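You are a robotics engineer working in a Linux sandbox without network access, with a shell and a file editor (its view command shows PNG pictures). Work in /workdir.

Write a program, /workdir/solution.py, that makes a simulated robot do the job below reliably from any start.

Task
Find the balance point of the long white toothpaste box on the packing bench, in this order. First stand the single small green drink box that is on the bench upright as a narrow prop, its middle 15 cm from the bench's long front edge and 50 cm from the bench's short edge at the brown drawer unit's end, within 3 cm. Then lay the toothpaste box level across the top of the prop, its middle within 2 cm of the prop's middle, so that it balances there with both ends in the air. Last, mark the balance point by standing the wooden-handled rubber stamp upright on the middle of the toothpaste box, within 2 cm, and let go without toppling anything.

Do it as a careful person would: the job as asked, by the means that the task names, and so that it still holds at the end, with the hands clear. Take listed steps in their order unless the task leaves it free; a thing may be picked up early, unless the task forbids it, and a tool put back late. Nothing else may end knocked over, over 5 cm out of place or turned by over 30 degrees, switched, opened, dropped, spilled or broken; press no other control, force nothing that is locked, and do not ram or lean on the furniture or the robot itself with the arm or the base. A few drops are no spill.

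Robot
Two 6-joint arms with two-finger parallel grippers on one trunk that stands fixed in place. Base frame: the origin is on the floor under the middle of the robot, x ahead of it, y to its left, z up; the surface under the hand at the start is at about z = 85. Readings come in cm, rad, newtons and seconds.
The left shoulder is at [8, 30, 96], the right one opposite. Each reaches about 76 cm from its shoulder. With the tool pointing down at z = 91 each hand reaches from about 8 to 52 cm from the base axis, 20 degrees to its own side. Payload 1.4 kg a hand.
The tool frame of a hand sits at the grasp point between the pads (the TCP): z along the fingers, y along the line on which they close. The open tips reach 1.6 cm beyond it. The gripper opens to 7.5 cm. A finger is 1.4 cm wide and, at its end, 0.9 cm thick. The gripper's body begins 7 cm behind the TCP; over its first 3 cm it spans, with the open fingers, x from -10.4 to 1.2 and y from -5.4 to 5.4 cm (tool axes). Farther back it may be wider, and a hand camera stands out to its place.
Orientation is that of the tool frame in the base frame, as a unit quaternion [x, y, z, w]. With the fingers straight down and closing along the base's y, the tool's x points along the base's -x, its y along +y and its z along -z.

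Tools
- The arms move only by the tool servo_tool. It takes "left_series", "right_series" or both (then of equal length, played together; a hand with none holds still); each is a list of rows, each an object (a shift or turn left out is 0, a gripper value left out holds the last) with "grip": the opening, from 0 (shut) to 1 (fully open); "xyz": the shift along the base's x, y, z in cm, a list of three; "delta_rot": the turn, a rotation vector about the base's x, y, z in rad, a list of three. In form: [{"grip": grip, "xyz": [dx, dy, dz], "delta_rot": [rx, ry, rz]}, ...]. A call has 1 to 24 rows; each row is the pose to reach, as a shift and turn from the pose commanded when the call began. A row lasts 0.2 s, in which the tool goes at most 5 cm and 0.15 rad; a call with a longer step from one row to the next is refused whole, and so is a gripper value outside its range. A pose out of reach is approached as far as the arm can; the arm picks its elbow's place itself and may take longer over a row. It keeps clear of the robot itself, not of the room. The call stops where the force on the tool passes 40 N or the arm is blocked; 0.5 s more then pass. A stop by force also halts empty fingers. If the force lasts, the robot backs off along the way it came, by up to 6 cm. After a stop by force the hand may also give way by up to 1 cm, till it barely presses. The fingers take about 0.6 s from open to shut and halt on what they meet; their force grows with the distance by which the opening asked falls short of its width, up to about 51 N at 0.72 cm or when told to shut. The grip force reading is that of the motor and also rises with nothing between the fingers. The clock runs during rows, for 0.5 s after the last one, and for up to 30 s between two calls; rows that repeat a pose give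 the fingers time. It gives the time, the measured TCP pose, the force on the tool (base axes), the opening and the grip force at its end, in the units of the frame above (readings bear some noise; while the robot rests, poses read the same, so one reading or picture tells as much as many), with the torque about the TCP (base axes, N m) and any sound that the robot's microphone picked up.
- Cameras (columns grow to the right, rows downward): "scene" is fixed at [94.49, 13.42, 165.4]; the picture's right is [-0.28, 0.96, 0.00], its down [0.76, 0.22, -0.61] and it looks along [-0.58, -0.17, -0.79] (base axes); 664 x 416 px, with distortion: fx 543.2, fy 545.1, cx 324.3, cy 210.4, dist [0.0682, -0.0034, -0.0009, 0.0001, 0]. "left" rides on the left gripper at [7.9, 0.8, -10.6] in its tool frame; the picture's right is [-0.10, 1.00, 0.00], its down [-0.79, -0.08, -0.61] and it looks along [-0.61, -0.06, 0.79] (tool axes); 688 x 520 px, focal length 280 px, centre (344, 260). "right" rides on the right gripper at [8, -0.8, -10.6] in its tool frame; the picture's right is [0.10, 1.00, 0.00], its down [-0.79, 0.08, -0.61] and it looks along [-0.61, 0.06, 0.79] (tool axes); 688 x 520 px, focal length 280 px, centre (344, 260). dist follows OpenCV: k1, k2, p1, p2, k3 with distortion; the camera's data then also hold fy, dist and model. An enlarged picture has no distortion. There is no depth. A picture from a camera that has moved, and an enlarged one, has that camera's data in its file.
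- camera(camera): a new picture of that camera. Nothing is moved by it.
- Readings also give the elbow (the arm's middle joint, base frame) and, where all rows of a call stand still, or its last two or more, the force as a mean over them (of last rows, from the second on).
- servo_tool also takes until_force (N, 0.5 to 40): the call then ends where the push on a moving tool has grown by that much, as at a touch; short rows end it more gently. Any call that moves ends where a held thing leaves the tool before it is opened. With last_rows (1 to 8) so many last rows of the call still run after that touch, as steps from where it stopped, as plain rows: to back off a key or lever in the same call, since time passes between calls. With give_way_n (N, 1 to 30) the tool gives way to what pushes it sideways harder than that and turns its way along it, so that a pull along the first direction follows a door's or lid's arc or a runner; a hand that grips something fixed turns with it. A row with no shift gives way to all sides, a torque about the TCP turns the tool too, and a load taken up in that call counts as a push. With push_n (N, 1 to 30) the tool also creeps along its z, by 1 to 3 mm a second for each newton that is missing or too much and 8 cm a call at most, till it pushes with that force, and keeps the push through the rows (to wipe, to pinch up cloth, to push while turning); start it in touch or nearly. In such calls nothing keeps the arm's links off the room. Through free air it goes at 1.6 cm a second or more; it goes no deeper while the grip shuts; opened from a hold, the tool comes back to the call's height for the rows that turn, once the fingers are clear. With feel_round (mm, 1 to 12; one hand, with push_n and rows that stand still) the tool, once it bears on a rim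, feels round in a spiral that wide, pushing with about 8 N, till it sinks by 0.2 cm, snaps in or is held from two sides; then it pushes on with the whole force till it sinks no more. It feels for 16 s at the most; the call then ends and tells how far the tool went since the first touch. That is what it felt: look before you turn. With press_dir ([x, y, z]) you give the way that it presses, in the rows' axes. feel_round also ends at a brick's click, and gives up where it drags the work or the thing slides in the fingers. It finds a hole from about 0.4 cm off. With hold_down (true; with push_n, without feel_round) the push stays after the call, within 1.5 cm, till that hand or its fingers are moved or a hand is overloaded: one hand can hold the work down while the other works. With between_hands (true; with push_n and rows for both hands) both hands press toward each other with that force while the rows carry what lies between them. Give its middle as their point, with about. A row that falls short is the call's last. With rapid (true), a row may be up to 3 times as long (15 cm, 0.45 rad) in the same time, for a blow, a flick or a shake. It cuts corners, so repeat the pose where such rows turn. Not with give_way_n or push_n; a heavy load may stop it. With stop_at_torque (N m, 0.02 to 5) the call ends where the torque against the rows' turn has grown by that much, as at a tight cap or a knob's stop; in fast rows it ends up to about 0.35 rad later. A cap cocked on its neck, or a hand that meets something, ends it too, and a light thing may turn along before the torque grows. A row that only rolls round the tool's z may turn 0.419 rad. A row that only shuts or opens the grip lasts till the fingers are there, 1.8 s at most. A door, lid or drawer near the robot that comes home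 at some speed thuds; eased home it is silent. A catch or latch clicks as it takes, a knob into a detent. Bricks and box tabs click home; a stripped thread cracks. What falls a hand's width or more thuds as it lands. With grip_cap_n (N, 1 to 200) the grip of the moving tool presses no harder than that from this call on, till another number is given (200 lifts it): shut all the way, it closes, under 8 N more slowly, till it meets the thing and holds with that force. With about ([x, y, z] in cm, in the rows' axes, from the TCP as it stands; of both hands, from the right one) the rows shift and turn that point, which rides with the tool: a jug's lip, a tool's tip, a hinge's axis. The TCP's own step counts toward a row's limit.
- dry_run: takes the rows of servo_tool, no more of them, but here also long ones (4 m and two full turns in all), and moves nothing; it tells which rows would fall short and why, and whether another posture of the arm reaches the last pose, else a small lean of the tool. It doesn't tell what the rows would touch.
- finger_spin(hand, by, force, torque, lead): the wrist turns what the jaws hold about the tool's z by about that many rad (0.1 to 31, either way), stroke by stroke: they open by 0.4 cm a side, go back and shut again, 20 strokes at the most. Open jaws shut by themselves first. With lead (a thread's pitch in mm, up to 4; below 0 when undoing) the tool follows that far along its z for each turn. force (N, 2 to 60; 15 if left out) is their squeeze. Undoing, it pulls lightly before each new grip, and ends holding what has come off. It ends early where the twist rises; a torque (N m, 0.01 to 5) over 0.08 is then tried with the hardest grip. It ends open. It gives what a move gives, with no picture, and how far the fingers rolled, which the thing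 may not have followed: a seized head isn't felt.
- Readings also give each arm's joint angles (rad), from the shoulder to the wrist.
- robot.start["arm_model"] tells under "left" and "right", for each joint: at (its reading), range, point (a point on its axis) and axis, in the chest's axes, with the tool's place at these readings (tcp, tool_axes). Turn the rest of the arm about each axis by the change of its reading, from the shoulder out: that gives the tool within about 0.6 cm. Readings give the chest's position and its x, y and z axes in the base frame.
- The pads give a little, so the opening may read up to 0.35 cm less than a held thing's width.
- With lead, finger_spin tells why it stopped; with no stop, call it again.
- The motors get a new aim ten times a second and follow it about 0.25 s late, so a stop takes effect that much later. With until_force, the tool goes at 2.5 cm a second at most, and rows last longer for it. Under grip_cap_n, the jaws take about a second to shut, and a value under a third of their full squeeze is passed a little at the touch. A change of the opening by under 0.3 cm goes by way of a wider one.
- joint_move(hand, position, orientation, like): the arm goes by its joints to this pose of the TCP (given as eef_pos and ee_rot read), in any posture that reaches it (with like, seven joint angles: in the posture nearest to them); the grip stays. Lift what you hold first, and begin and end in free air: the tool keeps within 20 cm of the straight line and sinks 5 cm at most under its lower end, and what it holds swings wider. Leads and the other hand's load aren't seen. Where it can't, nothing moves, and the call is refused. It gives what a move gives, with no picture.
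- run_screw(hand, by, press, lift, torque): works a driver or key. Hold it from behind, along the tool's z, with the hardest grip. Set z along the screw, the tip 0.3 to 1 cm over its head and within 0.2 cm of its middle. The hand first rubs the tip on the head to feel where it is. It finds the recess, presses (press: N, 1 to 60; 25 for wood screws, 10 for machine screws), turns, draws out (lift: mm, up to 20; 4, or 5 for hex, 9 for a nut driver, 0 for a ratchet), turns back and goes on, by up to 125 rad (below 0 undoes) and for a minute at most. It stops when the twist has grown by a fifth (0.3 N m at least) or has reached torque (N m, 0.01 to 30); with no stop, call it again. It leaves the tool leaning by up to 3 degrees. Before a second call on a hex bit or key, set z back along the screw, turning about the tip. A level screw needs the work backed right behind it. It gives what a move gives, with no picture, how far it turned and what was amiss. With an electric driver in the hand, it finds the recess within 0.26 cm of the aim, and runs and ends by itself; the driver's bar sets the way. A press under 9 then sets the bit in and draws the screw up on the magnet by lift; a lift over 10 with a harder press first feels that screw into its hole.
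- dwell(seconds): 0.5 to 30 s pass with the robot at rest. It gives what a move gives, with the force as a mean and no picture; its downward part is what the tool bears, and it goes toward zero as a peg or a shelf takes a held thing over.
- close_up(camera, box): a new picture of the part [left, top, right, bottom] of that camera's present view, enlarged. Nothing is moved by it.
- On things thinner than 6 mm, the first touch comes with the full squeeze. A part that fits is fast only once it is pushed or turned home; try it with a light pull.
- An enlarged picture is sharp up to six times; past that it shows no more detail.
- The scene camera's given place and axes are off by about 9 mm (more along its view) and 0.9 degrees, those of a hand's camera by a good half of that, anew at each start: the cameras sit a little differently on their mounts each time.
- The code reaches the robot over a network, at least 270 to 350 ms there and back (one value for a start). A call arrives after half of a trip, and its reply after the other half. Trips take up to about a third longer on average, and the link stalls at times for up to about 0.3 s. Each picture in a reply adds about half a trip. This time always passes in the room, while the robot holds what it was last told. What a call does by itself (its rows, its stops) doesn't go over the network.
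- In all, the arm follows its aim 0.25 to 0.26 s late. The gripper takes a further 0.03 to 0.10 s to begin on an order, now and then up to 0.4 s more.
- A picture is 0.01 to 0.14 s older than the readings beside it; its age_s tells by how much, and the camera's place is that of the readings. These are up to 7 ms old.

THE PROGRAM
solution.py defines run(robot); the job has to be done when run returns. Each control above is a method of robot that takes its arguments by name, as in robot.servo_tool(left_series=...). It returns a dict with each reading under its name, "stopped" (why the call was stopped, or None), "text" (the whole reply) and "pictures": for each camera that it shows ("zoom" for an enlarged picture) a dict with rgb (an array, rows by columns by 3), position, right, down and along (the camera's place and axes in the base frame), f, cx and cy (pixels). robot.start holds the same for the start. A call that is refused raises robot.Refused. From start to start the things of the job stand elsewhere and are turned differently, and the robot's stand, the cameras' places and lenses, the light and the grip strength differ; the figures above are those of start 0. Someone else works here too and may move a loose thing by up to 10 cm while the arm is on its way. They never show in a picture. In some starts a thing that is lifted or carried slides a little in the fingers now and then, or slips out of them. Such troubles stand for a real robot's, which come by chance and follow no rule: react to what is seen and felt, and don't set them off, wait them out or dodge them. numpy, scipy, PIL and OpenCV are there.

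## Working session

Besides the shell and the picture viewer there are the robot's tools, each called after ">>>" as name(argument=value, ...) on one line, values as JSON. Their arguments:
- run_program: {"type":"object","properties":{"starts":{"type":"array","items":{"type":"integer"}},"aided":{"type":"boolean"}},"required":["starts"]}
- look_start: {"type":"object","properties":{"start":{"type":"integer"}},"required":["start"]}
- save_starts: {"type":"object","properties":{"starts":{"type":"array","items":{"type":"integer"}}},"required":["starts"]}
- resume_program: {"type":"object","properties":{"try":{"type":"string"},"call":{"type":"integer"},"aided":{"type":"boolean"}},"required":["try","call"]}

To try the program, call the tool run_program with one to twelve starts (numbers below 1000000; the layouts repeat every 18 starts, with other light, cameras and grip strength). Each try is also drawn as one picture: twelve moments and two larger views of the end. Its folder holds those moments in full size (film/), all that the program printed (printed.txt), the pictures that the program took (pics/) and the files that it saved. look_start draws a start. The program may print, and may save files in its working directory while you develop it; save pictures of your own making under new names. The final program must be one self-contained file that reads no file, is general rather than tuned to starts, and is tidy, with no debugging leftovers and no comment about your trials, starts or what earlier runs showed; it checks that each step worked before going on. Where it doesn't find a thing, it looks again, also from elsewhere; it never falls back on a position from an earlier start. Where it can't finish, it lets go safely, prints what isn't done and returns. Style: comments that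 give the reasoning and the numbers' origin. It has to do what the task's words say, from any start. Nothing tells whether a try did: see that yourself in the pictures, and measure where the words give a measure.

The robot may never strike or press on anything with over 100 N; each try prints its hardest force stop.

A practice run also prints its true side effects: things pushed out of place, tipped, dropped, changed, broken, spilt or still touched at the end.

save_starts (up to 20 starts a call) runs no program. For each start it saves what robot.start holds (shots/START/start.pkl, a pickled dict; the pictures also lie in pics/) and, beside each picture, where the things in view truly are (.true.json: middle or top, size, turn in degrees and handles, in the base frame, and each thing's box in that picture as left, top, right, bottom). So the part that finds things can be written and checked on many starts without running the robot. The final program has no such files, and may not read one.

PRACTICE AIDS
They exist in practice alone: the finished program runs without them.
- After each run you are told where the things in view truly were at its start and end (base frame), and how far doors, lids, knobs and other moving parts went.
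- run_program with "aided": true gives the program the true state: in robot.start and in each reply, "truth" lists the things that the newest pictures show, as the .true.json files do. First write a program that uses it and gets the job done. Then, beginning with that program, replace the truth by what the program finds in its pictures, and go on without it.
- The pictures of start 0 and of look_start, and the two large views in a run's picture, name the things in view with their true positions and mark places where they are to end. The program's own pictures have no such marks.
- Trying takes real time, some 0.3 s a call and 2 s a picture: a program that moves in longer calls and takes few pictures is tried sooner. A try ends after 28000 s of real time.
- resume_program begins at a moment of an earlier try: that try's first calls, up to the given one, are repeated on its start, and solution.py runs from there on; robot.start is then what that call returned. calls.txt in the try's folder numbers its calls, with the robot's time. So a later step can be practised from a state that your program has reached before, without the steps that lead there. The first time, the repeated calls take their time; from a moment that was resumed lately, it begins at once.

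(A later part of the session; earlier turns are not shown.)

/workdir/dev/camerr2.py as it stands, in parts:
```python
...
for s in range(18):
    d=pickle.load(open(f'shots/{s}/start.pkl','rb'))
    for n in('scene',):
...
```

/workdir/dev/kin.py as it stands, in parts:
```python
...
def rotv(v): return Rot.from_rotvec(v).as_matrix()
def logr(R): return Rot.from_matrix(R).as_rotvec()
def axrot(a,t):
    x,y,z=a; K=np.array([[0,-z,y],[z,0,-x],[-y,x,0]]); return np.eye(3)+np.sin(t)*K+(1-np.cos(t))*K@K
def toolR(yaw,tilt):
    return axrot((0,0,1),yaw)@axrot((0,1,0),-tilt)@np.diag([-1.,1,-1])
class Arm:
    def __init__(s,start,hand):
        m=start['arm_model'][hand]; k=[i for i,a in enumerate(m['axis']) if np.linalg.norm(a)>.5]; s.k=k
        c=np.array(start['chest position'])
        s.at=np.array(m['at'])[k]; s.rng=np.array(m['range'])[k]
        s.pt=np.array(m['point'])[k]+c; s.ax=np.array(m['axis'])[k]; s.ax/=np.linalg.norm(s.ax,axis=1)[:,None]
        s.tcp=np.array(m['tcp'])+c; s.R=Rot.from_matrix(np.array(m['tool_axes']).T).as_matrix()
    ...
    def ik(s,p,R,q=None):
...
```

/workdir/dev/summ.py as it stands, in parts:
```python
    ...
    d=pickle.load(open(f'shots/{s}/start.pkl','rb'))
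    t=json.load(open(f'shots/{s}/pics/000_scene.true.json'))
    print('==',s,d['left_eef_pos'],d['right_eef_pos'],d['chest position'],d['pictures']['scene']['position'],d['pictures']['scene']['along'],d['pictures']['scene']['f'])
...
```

```bash
cd /workdir; cat > dev/vis0.py <<'E'
import itertools, numpy as np, cv2
from scipy.spatial import ConvexHull
from kin import *
def pose(R=np.eye(3),t=(0,0,0)):
    T=np.eye(4);T[:3,:3]=R;T[:3,3]=t;return T
def app(T,P): return P@T[:3,:3].T+T[:3,3]
def inv(T): return pose(T[:3,:3].T,-T[:3,:3].T@T[:3,3])
def nudge(T,x,pivot):
    R=rotv(x[3:]); return pose(R,pivot-R@pivot+x[:3])@T
class View:
    def __init__(s,c):
        rgb=c['rgb']; s.f=c['f']; s.c=np.array([c['cx'],c['cy']],float)
        if 'dist' in c:
            K=np.array([[c['f'],0,c['cx']],[0,c.get('fy',c['f']),c['cy']],[0,0,1]]);K2=K.copy();K2[1,1]=c['f']
            rgb=cv2.undistort(rgb,K,np.array(c['dist'],float),None,K2)
        s.rgb=rgb; s.T=pose(Rot.from_matrix(np.array([c['right'],c['down'],c['along']]).T).as_matrix(),c['position'])
        l=np.log(cv2.GaussianBlur(rgb.astype(np.float32),(0,0),1.0)+12)
        s.F=np.dstack([l.mean(2),2.5*(l[...,0]-l[...,1]),2*(l[...,2]-(l[...,0]+l[...,1])/2)])
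    def proj(s,P,T=None):
        d=app(inv(s.T if T is None else T),P); z=np.maximum(d[...,2:],1e-3); return s.f*d[...,:2]/z+s.c-.5,d[...,2]
    def sample(s,img,uv): return cv2.remap(img,uv[...,0].astype(np.float32),uv[...,1].astype(np.float32),cv2.INTER_LINEAR,borderMode=cv2.BORDER_REPLICATE)
def box_edges(size,centre,eye,step=.4):
    h=np.array(size)/2; e=eye-centre; P=[];D=[]
    for a in range(3):
        b,c=[k for k in range(3) if k!=a]
        for sb,sc in itertools.product((-1,1),repeat=2):
            if sb*e[b]>h[b] or sc*e[c]>h[c]:
                n=max(2,int(2*h[a]/step)); p=np.zeros((n,3)); p[:,a]=np.linspace(-1,1,n)*(h[a]-.3); p[:,b]=sb*(h[b]-.05);p[:,c]=sc*(h[c]-.05)
                P.append(p+centre);D.append(np.tile(np.eye(3)[a],(n,1)))
    return np.vstack(P),np.vstack(D)
def hidden(P,eye,T,size):
    Ti=inv(T); p=app(Ti,P); e=app(Ti,eye); d=p-e; h=np.array(size)/2
    with np.errstate(all='ignore'): a=(-h-e)/d;b=(h-e)/d
    lo=np.minimum(a,b).max(1);hi=np.maximum(a,b).min(1); return (lo<hi)&(lo<1)&(hi>0)
def model(v,objs,T=None):
    T=v.T if T is None else T; eye=T[:3,3]; Ps=[];Ds=[]
    for i,(To,size,use) in enumerate(objs):
        if not use: continue
        p,d=box_edges(size,np.zeros(3),app(inv(To),eye),.4 if size[0]<50 else 1.); p=app(To,p); d=d@To[:3,:3].T
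        ok=np.ones(len(p),bool)
        if size[0]>50: ok=(p[:,2]>84.5)&(p[:,0]<75)&(p[:,1]>-35)
        for j,(T2,s2,_) in enumerate(objs):
            if j!=i and s2[0]<50: ok&=~hidden(p,eye,T2,s2)
        Ps.append(p[ok]);Ds.append(d[ok])
    P=np.vstack(Ps);D=np.vstack(Ds); uv,z=v.proj(P,T); t=v.proj(P+.05*D,T)[0]-uv; t/=np.linalg.norm(t,axis=1)[:,None]+1e-9
    H,W=v.rgb.shape[:2]; ok=(z>2)&(uv>3).all(1)&(uv<[W-4,H-4]).all(1)
    return P[ok],uv[ok],np.c_[-t[:,1],t[:,0]][ok]
def dark(v):
    g=cv2.GaussianBlur(v.rgb,(0,0),1.5).astype(float); m=((g.max(2)<70)&(g.max(2)-g.min(2)<14)).astype(np.uint8)
    return cv2.dilate(cv2.morphologyEx(m,cv2.MORPH_OPEN,np.ones((5,5))),np.ones((9,9)))
def fitcam(v,objs,pivot):
    gx=cv2.Sobel(v.F,cv2.CV_32F,1,0)/8;gy=cv2.Sobel(v.F,cv2.CV_32F,0,1)/8; dk=dark(v); M=[]
    for k in range(12):
        a=k*np.pi/12; n=np.linalg.norm(gx*np.cos(a)+gy*np.sin(a),axis=2); t=np.linalg.norm(-gx*np.sin(a)+gy*np.cos(a),axis=2)
        r=np.maximum(n-2*t,0); r=(r/(r+.02)).astype(np.float32); r[dk>0]=.1; M.append(cv2.GaussianBlur(cv2.dilate(r,np.ones((5,5))),(0,0),1.5))
    M=np.array(M); H,W=dk.shape; P,uv,n=model(v,objs); P=P[::2];n=n[::2]; b=np.round(np.arctan2(n[:,1],n[:,0])/np.pi*12).astype(int)%12
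    G=np.radians(np.array(list(itertools.product(np.arange(-9,9.1,.75),np.arange(-9,9.1,.75),np.arange(-8,8.1,2)))))
    Rs=Rot.from_rotvec(G).as_matrix(); pc=app(inv(v.T),P); sc=[]
    for i in range(0,len(G),500):
        d=np.einsum('nk,gkj->gnj',pc,Rs[i:i+500]); u=np.round(v.f*d[...,:2]/d[...,2:]+v.c).astype(int)
        ok=(u>=0).all(2)&(u<[W,H]).all(2); sc.append(np.where(ok,M[b,u[...,1].clip(0,H-1),u[...,0].clip(0,W-1)],.1).mean(1))
    sc=np.concatenate(sc); T0=v.T.copy(); T=T0@pose(Rs[sc.argmax()])
    for it,w in enumerate([12,12,10,8,6,5,4,3,3,3]):
        P,uv,n=model(v,objs,T); ok=v.sample(dk,uv[None])[0]==0; P,uv,n=P[ok],uv[ok],n[ok]
        s=np.arange(-w-1,w+1.1,.5); t=np.c_[n[:,1],-n[:,0]]
        F=sum(v.sample(v.F,uv[:,None]+s[None,:,None]*n[:,None]+k*t[:,None]) for k in(-2,0,2))/3
        g=np.linalg.norm(F[:,2:]-F[:,:-2],axis=2); s=s[1:-1]
        pk=(g[:,1:-1]>=g[:,2:])&(g[:,1:-1]>=g[:,:-2]); g=g[:,1:-1]*pk; s=s[1:-1]
        q=g/(g+.02)*np.exp(-.5*(s/(w*.7))**2); k=q.argmax(1); r=s[k]; wt=q.max(1)**2
        J=np.stack([((v.proj(P,nudge(T,e*1e-4,pivot))[0]-uv)*n).sum(1)/1e-4 for e in np.eye(6)],1)
        x=np.zeros(6); x0=np.r_[app(T@inv(T0),pivot)-pivot,logr(T[:3,:3]@T0[:3,:3].T)]; Pi=np.diag([1/1.5**2]*3+[1/.1**2]*3)
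        for _ in range(4):
            W_=wt/(1+((r-J@x)/(w/4))**2)/4; A=J.T@(J*W_[:,None])+Pi; x=np.linalg.solve(A,J.T@(W_*r)-Pi@x0)
        T=nudge(T,x,pivot)
    return T,np.r_[app(T@inv(T0),pivot)-pivot,np.degrees(logr(T[:3,:3]@T0[:3,:3].T))],wt.mean(),np.sqrt(np.diag(np.linalg.inv(A)))
def objs_from(truth,bench=(72.5,-26)):
    o=[(pose(t=(bench[0],bench[1],83.5)),(75,150,3),True)]
    for t in truth:
        if 'yaw' in t and 'centre' in t and t['size'][2]>3:
            o.append((pose(axrot((0,0,1),np.radians(t['yaw'])),t['centre']),t['size'],t['name'].endswith('box')))
    return o
def draw(v,objs,T):
    im=v.rgb.copy()
    for TT,col in((v.T,(255,0,0)),(T,(0,255,255))):
        for p in model(v,objs,TT)[1]: im[int(round(p[1])),int(round(p[0]))]=col; im[int(round(p[1])),int(round(p[0]))+1]=col
    return im
if __name__=='__main__':
    import pickle,sys
    np.set_printoptions(precision=2,suppress=True,linewidth=200)
    log=pickle.load(open(sys.argv[1],'rb')); objs=objs_from(log[0][1]['truth']); ims=[]; last=log[0][1]
    for k,r in log:
        if k=='move': last=r
        if k in('pic','start'):
            for n,c in r['pictures'].items():
                v=View(c); piv=np.array(last[n+'_eef_pos']) if n!='scene' else c['position']
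                T,x,q,sd=fitcam(v,objs,piv); R=Rot.from_quat(last[n+'_ee_rot']).as_matrix() if n!='scene' else np.eye(3)
                print(n,x,'tool',R.T@x[:3],R.T@x[3:],'q %.2f'%q,np.array(last.get(n+'_joint angles',[0])))
                if n!='scene': ims.append(draw(v,objs,T))
    ims=ims[2:5]+ims[9:12]
    cv2.imwrite('view/a.png',np.vstack([np.hstack(ims[:3]),np.hstack(ims[3:6])])[...,::-1])
E
time python3 dev/vis0.py runs/002_start0/log.pkl
```

```text
scene [-0.15  0.15 -0.86 -0.38 -0.55 -0.86] tool [-0.15  0.15 -0.86] [-0.38 -0.55 -0.86] q 0.66 [0]
right [-0.16  0.07  0.22  0.01  2.56  1.81] tool [ 0.15  0.07 -0.22] [-0.04  2.57 -1.8 ] q 0.60 [-0.    0.47  0.    1.63  1.04  1.57 -0.01]
left [-0.29 -0.15  1.04  0.56 -0.12 -0.46] tool [ 0.29 -0.16 -1.04] [-0.55 -0.11  0.46] q 0.52 [-0.    0.47  0.    1.63  1.04  1.56 -0.01]
right [ 0.04 -1.06 -0.29 -2.54  3.23  1.58] tool [ 0.57 -0.94  0.02] [-0.23  4.06 -1.69] q 0.64 [ 0.38  0.28  0.    1.24  1.12  1.51 -0.12]
right [-0.07 -1.23 -0.94 -2.95  2.9   1.27] tool [ 1.14 -1.03  0.19] [-0.11  3.98 -1.7 ] q 0.63 [ 0.4   0.28  0.    1.42  0.66  1.49 -0.09]
right [ 0.02 -1.18 -0.91 -3.32  3.19  1.28] tool [ 0.92 -1.11  0.36] [ 0.5   4.16 -2.32] q 0.65 [0.47 0.53 0.   1.22 0.61 1.65 0.08]
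right [-0.04 -0.63 -1.28 -1.31  2.58  1.01] tool [ 1.32 -0.42  0.35] [-1.33  2.76  0.14] q 0.64 [ 0.07 -0.04  0.    2.02  0.34  1.01 -0.46]
right [ 0.33 -0.92 -1.12 -4.3   3.66  1.1 ] tool [ 0.81 -0.93  0.84] [ 1.18  3.68 -4.26] q 0.68 [0.59 0.09 0.   1.64 0.44 2.07 0.32]
right [ 0.42 -0.81 -1.09 -2.04  2.51  0.82] tool [ 1.19 -0.78  0.12] [-1.27  3.03  0.58] q 0.64 [ 0.26  0.15  0.    1.55  0.54  0.92 -0.45]
right [-0.04 -1.21 -0.81 -3.    2.97  1.33] tool [ 1.03 -1.02  0.11] [-0.19  4.07 -1.73] q 0.63 [ 0.4   0.27  0.    1.44  0.64  1.49 -0.09]
scene [-0.2   0.11 -0.85 -0.35 -0.58 -0.86] tool [-0.2   0.11 -0.85] [-0.35 -0.58 -0.86] q 0.65 [0]
left [-0.29  0.26  1.04  1.46 -0.4  -0.76] tool [-0.    0.15 -1.1 ] [-1.18  0.11  1.21] q 0.58 [ 0.24  0.39  0.    1.21  1.21  1.54 -0.09]
left [-0.78 -0.46  1.46  1.9   0.73  0.18] tool [-0.19 -0.42 -1.66] [-1.69  0.6   0.98] q 0.57 [0.41 0.38 0.   1.44 0.74 1.83 0.4 ]
left [-0.77  0.22  1.01  1.4   0.21  0.14] tool [-0.15 -0.18 -1.27] [-0.91  0.86  0.68] q 0.61 [ 0.43  0.23  0.    1.42  0.72  1.51 -0.06]
left [-0.57  0.4   0.58  1.43 -0.42 -0.02] tool [ 0.03 -0.28 -0.86] [-0.75  1.03  0.78] q 0.59 [ 0.33  0.33  0.    1.25  0.92  1.09 -0.55]
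left [-0.23 -0.09  1.04  1.32 -0.18 -1.12] tool [ 0.04 -0.21 -1.05] [-1.13  0.18  1.31] q 0.56 [-0.15  0.49  0.    0.99  1.53  1.45 -0.36]
left [-0.31  0.26  0.27  1.35 -0.51 -0.72] tool [-0.23  0.34 -0.26] [ 0.34 -1.38  0.77] q 0.64 [-0.2   0.4   0.    1.16  1.47  1.69  1.16]
left [-0.31  0.04  1.14  1.51  0.12 -0.4 ] tool [ 0.11 -0.14 -1.17] [-1.27  0.71  0.58] q 0.59 [-0.15  0.49  0.    1.01  1.52  1.44 -0.53]
scene [-0.25  0.12 -0.83 -0.34 -0.63 -0.84] tool [-0.25  0.12 -0.83] [-0.34 -0.63 -0.84] q 0.66 [0]
real	0m29.002s
user	0m27.777s
sys	0m1.065s
```

View /workdir/view/a.png

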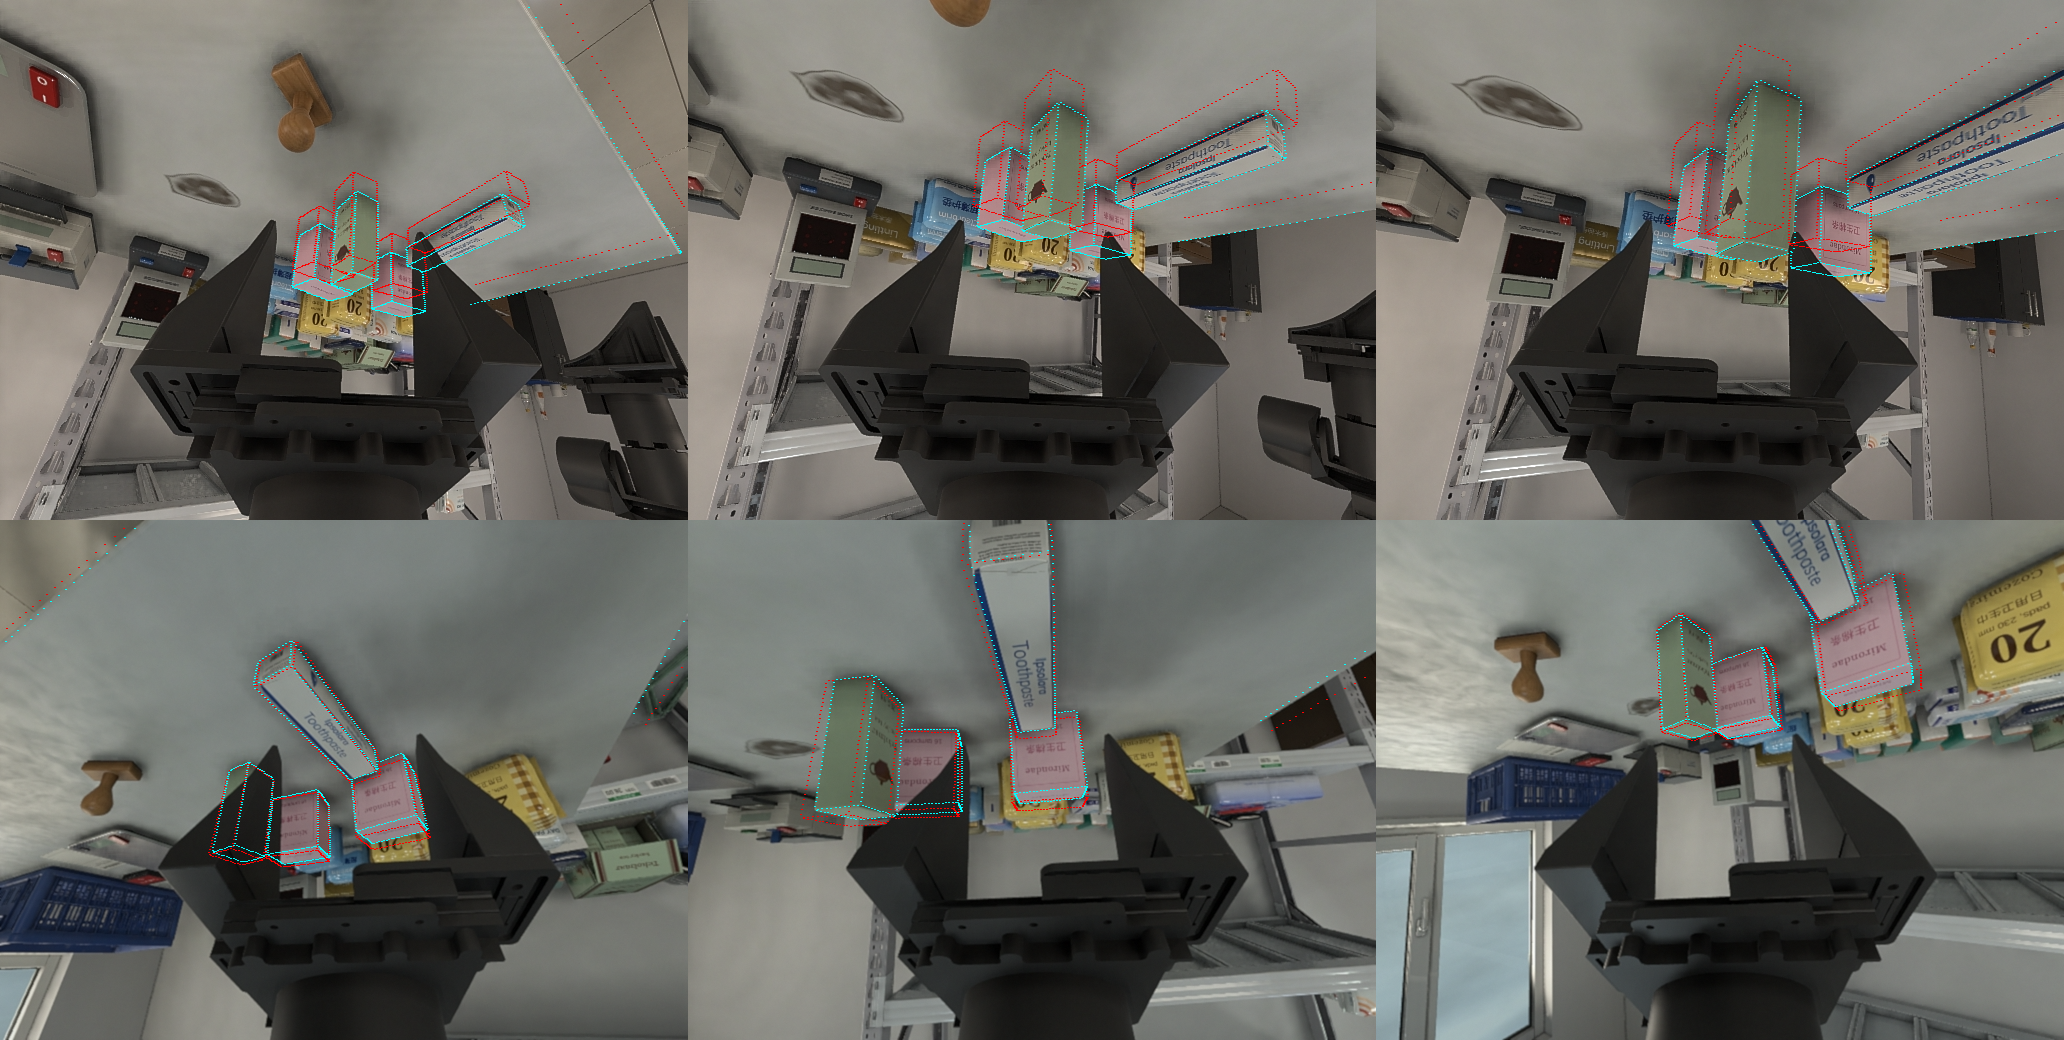

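```bash
cd /workdir; cat > solution.py <<'E'
import sys,os,pickle,time
sys.path.insert(0,'/workdir/dev')
from kin import *
def TR(y,t): return toolR(np.radians(y),np.radians(t))
def run(robot):
    st=robot.start; log=[('start',st)]
    cmd={h:(np.array(st[h+'_eef_pos']),Rot.from_quat(st[h+'_ee_rot']).as_matrix()) for h in('left','right')}
    A={h:Arm(st,h) for h in cmd}
    def mv(h,p,R=None,grip=None,step=3):
        p0,R0=cmd[h]; R=R0 if R is None else R; p=np.array(p,float); d=p-p0; w=logr(R@R0.T)
        if A[h].ik(p,R) is None: print('skip',h,p); return False
        n=int(min(24,max(1,np.ceil(np.linalg.norm(d)/step),np.ceil(np.linalg.norm(w)/.1))))
        rows=[{'xyz':list(d*k/n),'delta_rot':list(w*k/n)} for k in range(1,n+1)]
        if grip is not None:
            for r in rows:r['grip']=grip
        r=robot.servo_tool(**{h+'_series':rows}); cmd[h]=(p,R); r['cmd']=(p,R); log.append(('move',r)); return True
    def pic(*cs):
        for c in cs: log.append(('pic',robot.camera(camera=c)))
    for h,s in(('left',1),('right',-1)): mv(h,cmd[h][0]+[0,0,9]); mv(h,[28,s*34,108],TR(0,25))
    pic('scene')
    for h,s in(('left',-1),('right',1)):
        for p,y,t in [([40,-22,106],40,25),([44,-14,106],30,35),([50,-6,104],35,45),([48,0,105],-10,45),([46,4,109],35,55),([50,-14,104],70,45),([42,-14,103],60,30),([42,-4,103],0,35),([52,-2,104],20,55),([38,-18,110],50,35)]:
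            if mv(h,[p[0],p[1]*s,p[2]],TR(y*s,t)): pic(h)
        mv(h,cmd[h][0],grip=0); mv(h,cmd[h][0]); pic(h); mv(h,cmd[h][0],grip=.5); mv(h,cmd[h][0]); pic(h)
        mv(h,[28,-s*34,108],TR(0,25),grip=1)
    pickle.dump(log,open('log.pkl','wb'))
E
```

```text
(no output)
```

>>> run_program(starts=[1,2,8,12], aided=true)

```text
start 1: the program ran to its end; ended at 80 s after 59 calls; force stops 0; side effects: none; picture: runs/007_start1/film.png
truly, at the start (base frame, cm): barley tea drink box middle [57.1, 2.4, 91.2], turned 43.0 degrees; packing bench top [67.5, -21.0, 85.0], turned -90.0 degrees; toothpaste box middle [52.4, 21.4, 86.9], turned -46.0 degrees; rubber stamp middle [48.4, -15.8, 88.9], turned 4.0 degrees; pink tampon box middle [65.5, 21.0, 90.0], turned -87.0 degrees; bench scale middle [67.5, -37.0, 85.9], turned -90.0 degrees; yellow pad pack middle [74.0, 37.0, 90.4], turned -76.0 degrees; goods-in card middle [65.5, -55.5, 85.0], turned -87.0 degrees; pink tampon box middle [67.0, 5.0, 90.0], turned -99.0 degrees; yellow pad pack middle [79.0, 19.0, 90.4], turned -95.0 degrees
truly, at the end (base frame, cm): barley tea drink box middle [57.1, 2.4, 91.2], turned 43.0 degrees; packing bench top [67.5, -21.0, 85.0], turned -90.0 degrees; toothpaste box middle [52.4, 21.4, 86.9], turned -46.0 degrees; rubber stamp middle [48.4, -15.8, 88.9], turned 4.0 degrees; scale power switch middle [58.9, -31.2, 87.2], turned to -9.0 degrees (shut -9.0, open 9.0); bench scale tare button middle [58.9, -42.5, 86.9], slid to -0.0 (shut 0.0, open 0.2); pink tampon box middle [65.5, 21.0, 90.0], turned -87.0 degrees
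truly, parts that move: scale power switch turns from -9 (shut) to 9 (open) degrees: -9 at the start, -9 to -9 on the way, -9 at the end; bench scale tare button slides from 0 (shut) to 2 (open) mm: -0 at the start, -0 to -0 on the way, -0 at the end

start 2: the program ran to its end; ended at 78 s after 59 calls; force stops 0; side effects: none; picture: runs/007_start2/film.png
truly, at the start (base frame, cm): barley tea drink box middle [62.5, -17.2, 91.2], turned -13.0 degrees; packing bench top [72.5, -26.0, 85.0], turned -90.0 degrees; toothpaste box middle [55.2, 13.7, 86.9], turned 162.0 degrees; rubber stamp middle [43.1, -25.1, 88.9], turned 39.0 degrees; scale power switch middle [63.9, -36.2, 87.2], turned to -9.0 degrees (shut -9.0, open 9.0); pink tampon box middle [70.5, 16.0, 90.0], turned -87.0 degrees; bench scale tare button middle [63.9, -47.5, 86.9], slid to -0.0 (shut 0.0, open 0.2); yellow pad pack middle [79.0, 32.0, 90.4], turned -76.0 degrees; bench scale middle [72.5, -42.0, 85.9], turned -90.0 degrees; pink tampon box middle [72.0, 0.0, 90.0], turned -99.0 degrees
truly, at the end (base frame, cm): barley tea drink box middle [62.5, -17.2, 91.2], turned -13.0 degrees; packing bench top [72.5, -26.0, 85.0], turned -90.0 degrees; toothpaste box middle [55.2, 13.7, 86.9], turned 162.0 degrees; rubber stamp middle [43.1, -25.1, 88.9], turned 39.0 degrees; scale power switch middle [63.9, -36.2, 87.2], turned to -9.0 degrees (shut -9.0, open 9.0); bench scale tare button middle [63.9, -47.5, 86.9], slid to -0.0 (shut 0.0, open 0.2)
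truly, parts that move: scale power switch turns from -9 (shut) to 9 (open) degrees: -9 at the start, -9 to -9 on the way, -9 at the end; bench scale tare button slides from 0 (shut) to 2 (open) mm: -0 at the start, -0 to -0 on the way, -0 at the end

start 8: the program ran to its end; ended at 78 s after 59 calls; force stops 0; side effects: none; picture: runs/007_start8/film.png
truly, at the start (base frame, cm): barley tea drink box middle [55.5, -6.6, 91.2], turned 22.0 degrees; packing bench top [67.5, -16.0, 85.0], turned -90.0 degrees; toothpaste box middle [53.7, 24.8, 86.9], turned -60.0 degrees; rubber stamp middle [38.0, -2.4, 88.9], turned 1.0 degrees; pink tampon box middle [65.5, 26.0, 90.0], turned -87.0 degrees; bench scale middle [67.5, -32.0, 85.9], turned -90.0 degrees; goods-in card middle [65.5, -50.5, 85.0], turned -87.0 degrees; pink tampon box middle [67.0, 10.0, 90.0], turned -99.0 degrees; yellow pad pack middle [74.0, 42.0, 90.4], turned -76.0 degrees; yellow pad pack middle [79.0, 24.0, 90.4], turned -95.0 degrees
truly, at the end (base frame, cm): barley tea drink box middle [55.5, -6.6, 91.2], turned 22.0 degrees; packing bench top [67.5, -16.0, 85.0], turned -90.0 degrees; toothpaste box middle [53.7, 24.8, 86.9], turned -60.0 degrees; rubber stamp middle [38.0, -2.4, 88.9], turned 1.0 degrees; bench scale tare button middle [58.9, -37.5, 86.9], slid to -0.0 (shut 0.0, open 0.2); scale power switch middle [58.9, -26.2, 87.2], turned to -9.0 degrees (shut -9.0, open 9.0); pink tampon box middle [65.5, 26.0, 90.0], turned -87.0 degrees; bench scale middle [67.5, -32.0, 85.9], turned -90.0 degrees
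truly, parts that move: bench scale tare button slides from 0 (shut) to 2 (open) mm: -0 at the start, -0 to -0 on the way, -0 at the end; scale power switch turns from -9 (shut) to 9 (open) degrees: -9 at the start, -9 to -9 on the way, -9 at the end; printer power switch turns from -9 (shut) to 9 (open) degrees: -9 at the start, -9 to -9 on the way, -9 at the end; reader power switch turns from -9 (shut) to 9 (open) degrees: -9 at the start, -9 to -9 on the way, -9 at the end

start 12: the program ran to its end; ended at 79 s after 59 calls; force stops 0; side effects: none; picture: runs/007_start12/film.png
truly, at the start (base frame, cm): barley tea drink box middle [59.9, -10.2, 91.2], turned -177.0 degrees; packing bench top [72.5, -26.0, 85.0], turned -90.0 degrees; toothpaste box middle [52.5, 13.5, 86.9], turned 120.0 degrees; rubber stamp middle [37.7, -15.7, 88.9], turned 60.0 degrees; scale power switch middle [63.9, -36.2, 87.2], turned to -9.0 degrees (shut -9.0, open 9.0); bench scale tare button middle [63.9, -47.5, 86.9], slid to -0.0 (shut 0.0, open 0.2); pink tampon box middle [70.5, 16.0, 90.0], turned -87.0 degrees; bench scale middle [72.5, -42.0, 85.9], turned -90.0 degrees; goods-in card middle [70.5, -60.5, 85.0], turned -87.0 degrees; pink tampon box middle [72.0, 0.0, 90.0], turned -99.0 degrees
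truly, at the end (base frame, cm): barley tea drink box middle [59.9, -10.2, 91.2], turned -177.0 degrees; packing bench top [72.5, -26.0, 85.0], turned -90.0 degrees; toothpaste box middle [52.5, 13.5, 86.9], turned 120.0 degrees; rubber stamp middle [37.7, -15.7, 88.9], turned 60.0 degrees; scale power switch middle [63.9, -36.2, 87.2], turned to -9.0 degrees (shut -9.0, open 9.0); bench scale tare button middle [63.9, -47.5, 86.9], slid to -0.0 (shut 0.0, open 0.2)
truly, parts that move: scale power switch turns from -9 (shut) to 9 (open) degrees: -9 at the start, -9 to -9 on the way, -9 at the end; bench scale tare button slides from 0 (shut) to 2 (open) mm: -0 at the start, -0 to -0 on the way, -0 at the end
```

```bash
cd /workdir; cat > dev/ana1.py <<'E'
from vis0 import *
import pickle,sys
from scipy.optimize import least_squares
np.set_printoptions(precision=2,suppress=True,linewidth=200)
for f in sys.argv[1:]:
    log=pickle.load(open(f,'rb')); st=log[0][1]
    b=[t for t in st['truth'] if 'top' in t][0]['top'][:2]
    objs=objs_from(st['truth'],b); last=st; D={'left':[],'right':[]}
    for k,r in log:
        if k=='move': last=r
        if k=='pic':
            for n,c in r['pictures'].items():
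                if n=='scene' or last[n+'_gripper_width']<7: continue
                v=View(c); piv=np.array(last[n+'_eef_pos'])
                T,x,q,sd=fitcam(v,objs,piv); D[n].append(dict(T0=v.T,T=T,x=x,q=q,sd=sd,r=last))
    pickle.dump((st['arm_model'],st['chest position'],D),open(f.replace('log.pkl','fit.pkl'),'wb'))
E
(python3 dev/ana1.py runs/007_start1/log.pkl runs/007_start2/log.pkl runs/002_start0/log.pkl & python3 dev/ana1.py runs/007_start8/log.pkl runs/007_start12/log.pkl; wait)
cat > dev/ana2.py <<'E'
from vis0 import *
import pickle,sys,glob
from scipy.optimize import least_squares
np.set_printoptions(precision=2,suppress=True,linewidth=200)
for f in sorted(glob.glob('runs/00[27]*/fit.pkl')):
    am,cp,D=pickle.load(open(f,'rb'))
    for h in D:
        A=Arm({'arm_model':am,'chest position':cp},h)
        def res(x,raw=False):
            out=[]
            for d in D[h]:
                r=d['r']; q=np.array(r[h+'_joint angles'])[A.k]; p,R,P,Ax=A.fk(q,True)
                tw=np.r_[x[:6]@np.cross(Ax,p-P),x[:6]@Ax]+np.r_[R@x[6:9]+np.cross(R@x[9:12],p-d['T0'][:3,3]),R@x[9:12]]
                e=np.r_[d['x'][:3],np.radians(d['x'][3:])]-tw; out.append(e)
            out=np.array(out)
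            if raw: return out*[1,1,1,57.3,57.3,57.3]
            return np.r_[(out/[.2,.2,.2,.007,.007,.007]).ravel(),x/np.r_[[.04]*6,[.4]*3,[.008]*3]]
        s=least_squares(res,np.zeros(12),loss='soft_l1'); e=res(s.x,True)
        print(f[5:17],h,'dq',np.degrees(s.x[:6]),'m',s.x[6:9],np.degrees(s.x[9:]),'\n     raw',np.median(np.abs([d['x'] for d in D[h]]),0),'med res',np.median(np.abs(e),0),'max',np.abs(e).max(0))
        ee=[A.fk(np.array(d['r'][h+'_joint angles'])[A.k])[0]-d['r'][h+'_eef_pos'] for d in D[h]]; print('     fk-vs-read',np.abs(ee).max(0))
E
python3 dev/ana2.py
```

```text
002_start0/f left dq [ 0.52 -0.76  0.48  0.24  1.5  -0.41] m [-0.23 -0.1  -0.78] [0.1  0.13 0.04] 
     raw [0.31 0.26 1.04 1.43 0.4  0.4 ] med res [0.04 0.07 0.13 0.07 0.48 0.27] max [0.22 0.49 0.72 0.58 1.12 0.41]
     fk-vs-read [0.04 0.04 0.08]
002_start0/f right dq [-0.85  1.88 -1.64  3.77 -0.3  -2.58] m [-0.32 -0.22 -0.16] [-0.14  0.08 -0.01] 
     raw [0.04 1.06 0.94 2.95 2.97 1.27] med res [0.09 0.14 0.2  0.03 0.09 0.03] max [0.26 0.15 0.6  0.26 0.43 0.29]
     fk-vs-read [0.04 0.06 0.08]
007_start1/f left dq [ 0.3   0.03  0.18  0.41  0.8  -0.18] m [-0.28 -0.47  0.26] [ 0.07 -0.04  0.09] 
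     raw [0.29 0.49 0.26 0.98 0.2  0.15] med res [0.1  0.07 0.08 0.24 0.27 0.2 ] max [0.47 0.29 0.42 0.72 0.65 0.58]
     fk-vs-read [0.06 0.07 0.06]
007_start1/f right dq [ 0.26 -1.13  0.21 -1.75 -1.11  2.14] m [ 0.51  0.12 -0.03] [0.82 0.07 0.03] 
     raw [0.27 0.52 0.77 2.45 1.71 1.41] med res [0.08 0.08 0.12 0.09 0.07 0.16] max [0.37 0.29 0.38 0.24 0.3  0.46]
     fk-vs-read [0.07 0.08 0.08]
007_start12/ left dq [-0.02  0.47 -1.82 -0.16 -0.9  -0.43] m [ 1.22 -0.2  -0.59] [-0.79 -0.46  0.08] 
     raw [0.5  0.55 0.55 0.95 2.08 0.35] med res [0.09 0.1  0.12 0.09 0.17 0.27] max [0.54 0.68 0.86 3.62 3.81 2.07]
     fk-vs-read [0.08 0.04 0.07]
007_start12/ right dq [-0.08  1.15 -1.04  1.85  1.11 -3.62] m [-0.76 -0.23  0.1 ] [ 0.3   0.42 -0.01] 
     raw [0.73 0.54 0.23 4.06 0.58 2.04] med res [0.14 0.05 0.08 0.04 0.14 0.24] max [0.24 0.17 0.19 0.37 0.49 0.74]
     fk-vs-read [0.06 0.05 0.07]
007_start2/f left dq [ 0.8  -0.08 -0.05 -0.69  1.45 -0.22] m [-0.59 -0.4   0.47] [-0.01 -0.04  0.08] 
     raw [0.48 0.91 0.27 0.81 1.34 0.19] med res [0.08 0.07 0.09 0.09 0.25 0.26] max [0.33 0.32 0.24 0.45 0.76 1.45]
     fk-vs-read [0.03 0.07 0.05]
007_start2/f right dq [-0.65  1.74 -1.83  3.06  0.03 -0.1 ] m [ 0.02 -0.34 -0.72] [-0.76 -0.04  0.07] 
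     raw [0.32 0.98 0.26 0.86 2.88 0.36] med res [0.11 0.11 0.1  0.09 0.28 0.16] max [0.33 0.26 0.57 0.2  0.78 0.91]
     fk-vs-read [0.03 0.08 0.08]
007_start8/f left dq [ 0.21 -2.3   1.62 -3.14 -1.33 -1.5 ] m [ 0.68 -0.08  0.4 ] [-0.47  0.18  0.08] 
     raw [0.12 0.44 0.39 1.37 3.8  1.81] med res [0.06 0.11 0.17 0.24 0.23 0.26] max [0.66 0.35 0.45 0.61 1.17 0.64]
     fk-vs-read [0.05 0.06 0.08]
007_start8/f right dq [-0.09  0.91 -1.45  1.57  0.87 -0.64] m [-0.1   0.24 -0.33] [ 0.23 -0.44 -0.08] 
     raw [0.07 0.24 0.34 1.38 0.09 0.25] med res [0.06 0.04 0.09 0.08 0.08 0.27] max [0.12 0.21 0.25 0.27 0.2  0.71]
     fk-vs-read [0.04 0.04 0.05]
```

>>> save_starts(starts=[100,101,102,103,104,105,106,107,108,109,110,111,112,113,114,115,116,117])

```text
shots/100: start.pkl, pics/000_scene.true.json, pics/000_right.true.json, pics/000_left.true.json
shots/101: start.pkl, pics/000_scene.true.json, pics/000_right.true.json, pics/000_left.true.json
shots/102: start.pkl, pics/000_scene.true.json, pics/000_right.true.json, pics/000_left.true.json
shots/103: start.pkl, pics/000_scene.true.json, pics/000_right.true.json, pics/000_left.true.json
shots/104: start.pkl, pics/000_scene.true.json, pics/000_right.true.json, pics/000_left.true.json
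shots/105: start.pkl, pics/000_scene.true.json, pics/000_right.true.json, pics/000_left.true.json
shots/106: start.pkl, pics/000_scene.true.json, pics/000_right.true.json, pics/000_left.true.json
shots/107: start.pkl, pics/000_scene.true.json, pics/000_right.true.json, pics/000_left.true.json
shots/108: start.pkl, pics/000_scene.true.json, pics/000_right.true.json, pics/000_left.true.json
shots/109: start.pkl, pics/000_scene.true.json, pics/000_right.true.json, pics/000_left.true.json
shots/110: start.pkl, pics/000_scene.true.json, pics/000_right.true.json, pics/000_left.true.json
shots/111: start.pkl, pics/000_scene.true.json, pics/000_right.true.json, pics/000_left.true.json
shots/112: start.pkl, pics/000_scene.true.json, pics/000_right.true.json, pics/000_left.true.json
shots/113: start.pkl, pics/000_scene.true.json, pics/000_right.true.json, pics/000_left.true.json
shots/114: start.pkl, pics/000_scene.true.json, pics/000_right.true.json, pics/000_left.true.json
shots/115: start.pkl, pics/000_scene.true.json, pics/000_right.true.json, pics/000_left.true.json
shots/116: start.pkl, pics/000_scene.true.json, pics/000_right.true.json, pics/000_left.true.json
shots/117: start.pkl, pics/000_scene.true.json, pics/000_right.true.json, pics/000_left.true.json
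```

```bash
cd /workdir; cat > dev/col.py <<'E'
from vis0 import *
import pickle,json,glob,camerr
np.set_printoptions(precision=2,suppress=True,linewidth=200)
S={}
def add(k,v): S.setdefault(k,[]).append(v)
def bench_of(th):
    for t in th:
        if 'top' in t: return t['top'][:2]
    p=[t for t in th if t['name'].startswith('pink') and t['yaw']==-99][0]['centre']; return p[0]+.5,p[1]-26
def collect(v,T,truth,b,tag):
    l=np.log(cv2.GaussianBlur(v.rgb.astype(np.float32),(0,0),.8)+6); F=np.dstack([l.mean(2),l[...,0]-l[...,1],l[...,2]-l[...,1]])
    H,W=l.shape[:2]; dk=dark(v)
    def get(P):
        uv,z=v.proj(P,T); ok=(z>1)&(uv>0).all(1)&(uv<[W-1,H-1]).all(1); uv=uv[ok]
        if not len(uv): return np.zeros((0,3))
        return v.sample(F,uv[None])[0][v.sample(dk,uv[None])[0]==0]
    B=get(np.array([(x,y,85) for x in np.arange(40,62,1.) for y in np.arange(-28,40,1.)]))
    if len(B)<20: return
    g=np.median(B,0); add('bench',B[::8]-g); add('grey'+tag,g[None])
    objs=objs_from(truth,b); eye=T[:3,3]
    for t in truth:
        if 'size' not in t or 'centre' not in t or t['size'][2]<3: continue
        To=pose(axrot((0,0,1),np.radians(t['yaw'])),t['centre']); h=np.array(t['size'])/2; e=app(inv(To),eye); n=t['name'].split()[0]
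        if n=='rubber': P=app(To,np.array([0,0,2.3])+np.random.randn(40,3).clip(-1.5,1.5)*.45); P=np.vstack([P,app(To,np.random.uniform(-1,1,(30,3))*[2.5,1.1,0]+[0,0,-1.9])]); add(n,get(P)-g); continue
        for a in range(3):
            for s in(-1,1):
                if (s*e[a]-h[a])/np.linalg.norm(e)>.2:
                    p=np.random.uniform(-1,1,(60,3))*(h-(.4 if n!='toothpaste' else 0.1)); p[:,a]=s*h[a]; P=app(To,p); ok=np.ones(len(P),bool)
                    for T2,s2,_ in objs[1:]:
                        if np.linalg.norm(T2[:3,3]-To[:3,3])>1: ok&=~hidden(P,eye,T2,s2)
                    add(n+('_top' if a==2 and n=='barley' else ''),get(P[ok])-g)
for s in list(range(18))+list(range(100,118)):
    d=pickle.load(open(f'shots/{s}/start.pkl','rb')); c=d['pictures']['scene']; th=json.load(open(f'shots/{s}/pics/000_scene.true.json'))['things']
    x,_=camerr.fit(c,th); v=View(c); T=pose(rotv(x[3:])@v.T[:3,:3],v.T[:3,3]+x[:3]); collect(v,T,th,bench_of(th),'s')
for f in glob.glob('runs/00[27]*/fit.pkl'):
    log=pickle.load(open(f.replace('fit','log'),'rb')); D=pickle.load(open(f,'rb'))[2]; th=log[0][1]['truth']
    for k,r in log:
        if k=='pic':
            for n,c in r['pictures'].items():
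                for d in D.get(n,[]):
                    if np.allclose(d['T0'][:3,3],c['position']): collect(View(c),d['T'],th,bench_of(th),'h'); break
im=np.full((700,1400,3),255,np.uint8); cols=dict(bench=(128,128,128),barley=(0,120,0),barley_top=(0,230,0),toothpaste=(0,0,255),rubber=(160,80,0),pink=(255,100,200),yellow=(220,200,0),blue=(0,200,255))
for k,v in S.items():
    v=np.vstack(v); print(k,len(v),'\n',np.percentile(v,[2,15,50,85,98],axis=0).T)
    if k in cols:
        for p in v[np.random.permutation(len(v))[:3000]]:
            cv2.circle(im,(int(300+p[1]*400),int(300-p[2]*300)),1,cols[k],-1); cv2.circle(im,(int(1050+p[1]*400),int(250-p[0]*250)),1,cols[k],-1)
for k in np.arange(-1,1.01,.2): 
    cv2.putText(im,'%.1f'%k,(int(290+k*400),690),0,.4,(0,0,0)); cv2.putText(im,'%.1f'%k,(0,int(303-k*300)),0,.4,(0,0,0)); cv2.putText(im,'%.1f'%k,(760,int(253-k*250)),0,.4,(0,0,0))
cv2.imwrite('view/a.png',im[...,::-1])
E
python3 dev/col.py | tr -d '\n' | sed 's/\]\]/]]\n/g'
```

```text
bench 15911  [[-0.63 -0.21  0.    0.08  0.21] [-0.08 -0.01 -0.    0.01  0.12] [-0.15 -0.02  0.    0.01  0.08]]
greys 36  [[ 4.79  4.86  4.98  5.1   5.16] [-0.1  -0.07 -0.04  0.    0.05] [-0.13 -0.06 -0.04  0.01  0.04]]
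barley 10619  [[-0.94 -0.52 -0.31 -0.1   0.1 ] [-0.11 -0.1  -0.07 -0.03  0.23] [-0.18 -0.16 -0.13 -0.09 -0.05]]
barley_top 6810  [[-0.33 -0.15 -0.05  0.02  0.2 ] [-0.12 -0.1  -0.08 -0.07 -0.01] [-0.15 -0.14 -0.12 -0.1  -0.04]]
toothpaste 12904  [[-0.8  -0.37 -0.05  0.14  0.23] [-0.17 -0.02  0.01  0.03  0.07] [-0.04 -0.02  0.01  0.07  0.31]]
rubber 5752  [[-1.22 -0.89 -0.63 -0.37  0.11] [ 0.06  0.23  0.29  0.32  0.35] [-0.46 -0.41 -0.36 -0.26 -0.04]]
pink 29877  [[-0.57 -0.3   0.01  0.14  0.28] [ 0.08  0.13  0.19  0.25  0.28] [-0.01  0.05  0.07  0.08  0.1 ]]
yellow 8486  [[-0.93 -0.46 -0.17 -0.01  0.15] [ 0.    0.05  0.13  0.17  0.24] [-0.69 -0.57 -0.46 -0.06  0.02]]
greyh 94  [[ 4.82  4.93  5.05  5.16  5.27] [-0.06 -0.06 -0.03  0.01  0.02] [-0.07 -0.06 -0.04 -0.01  0.03]]
```

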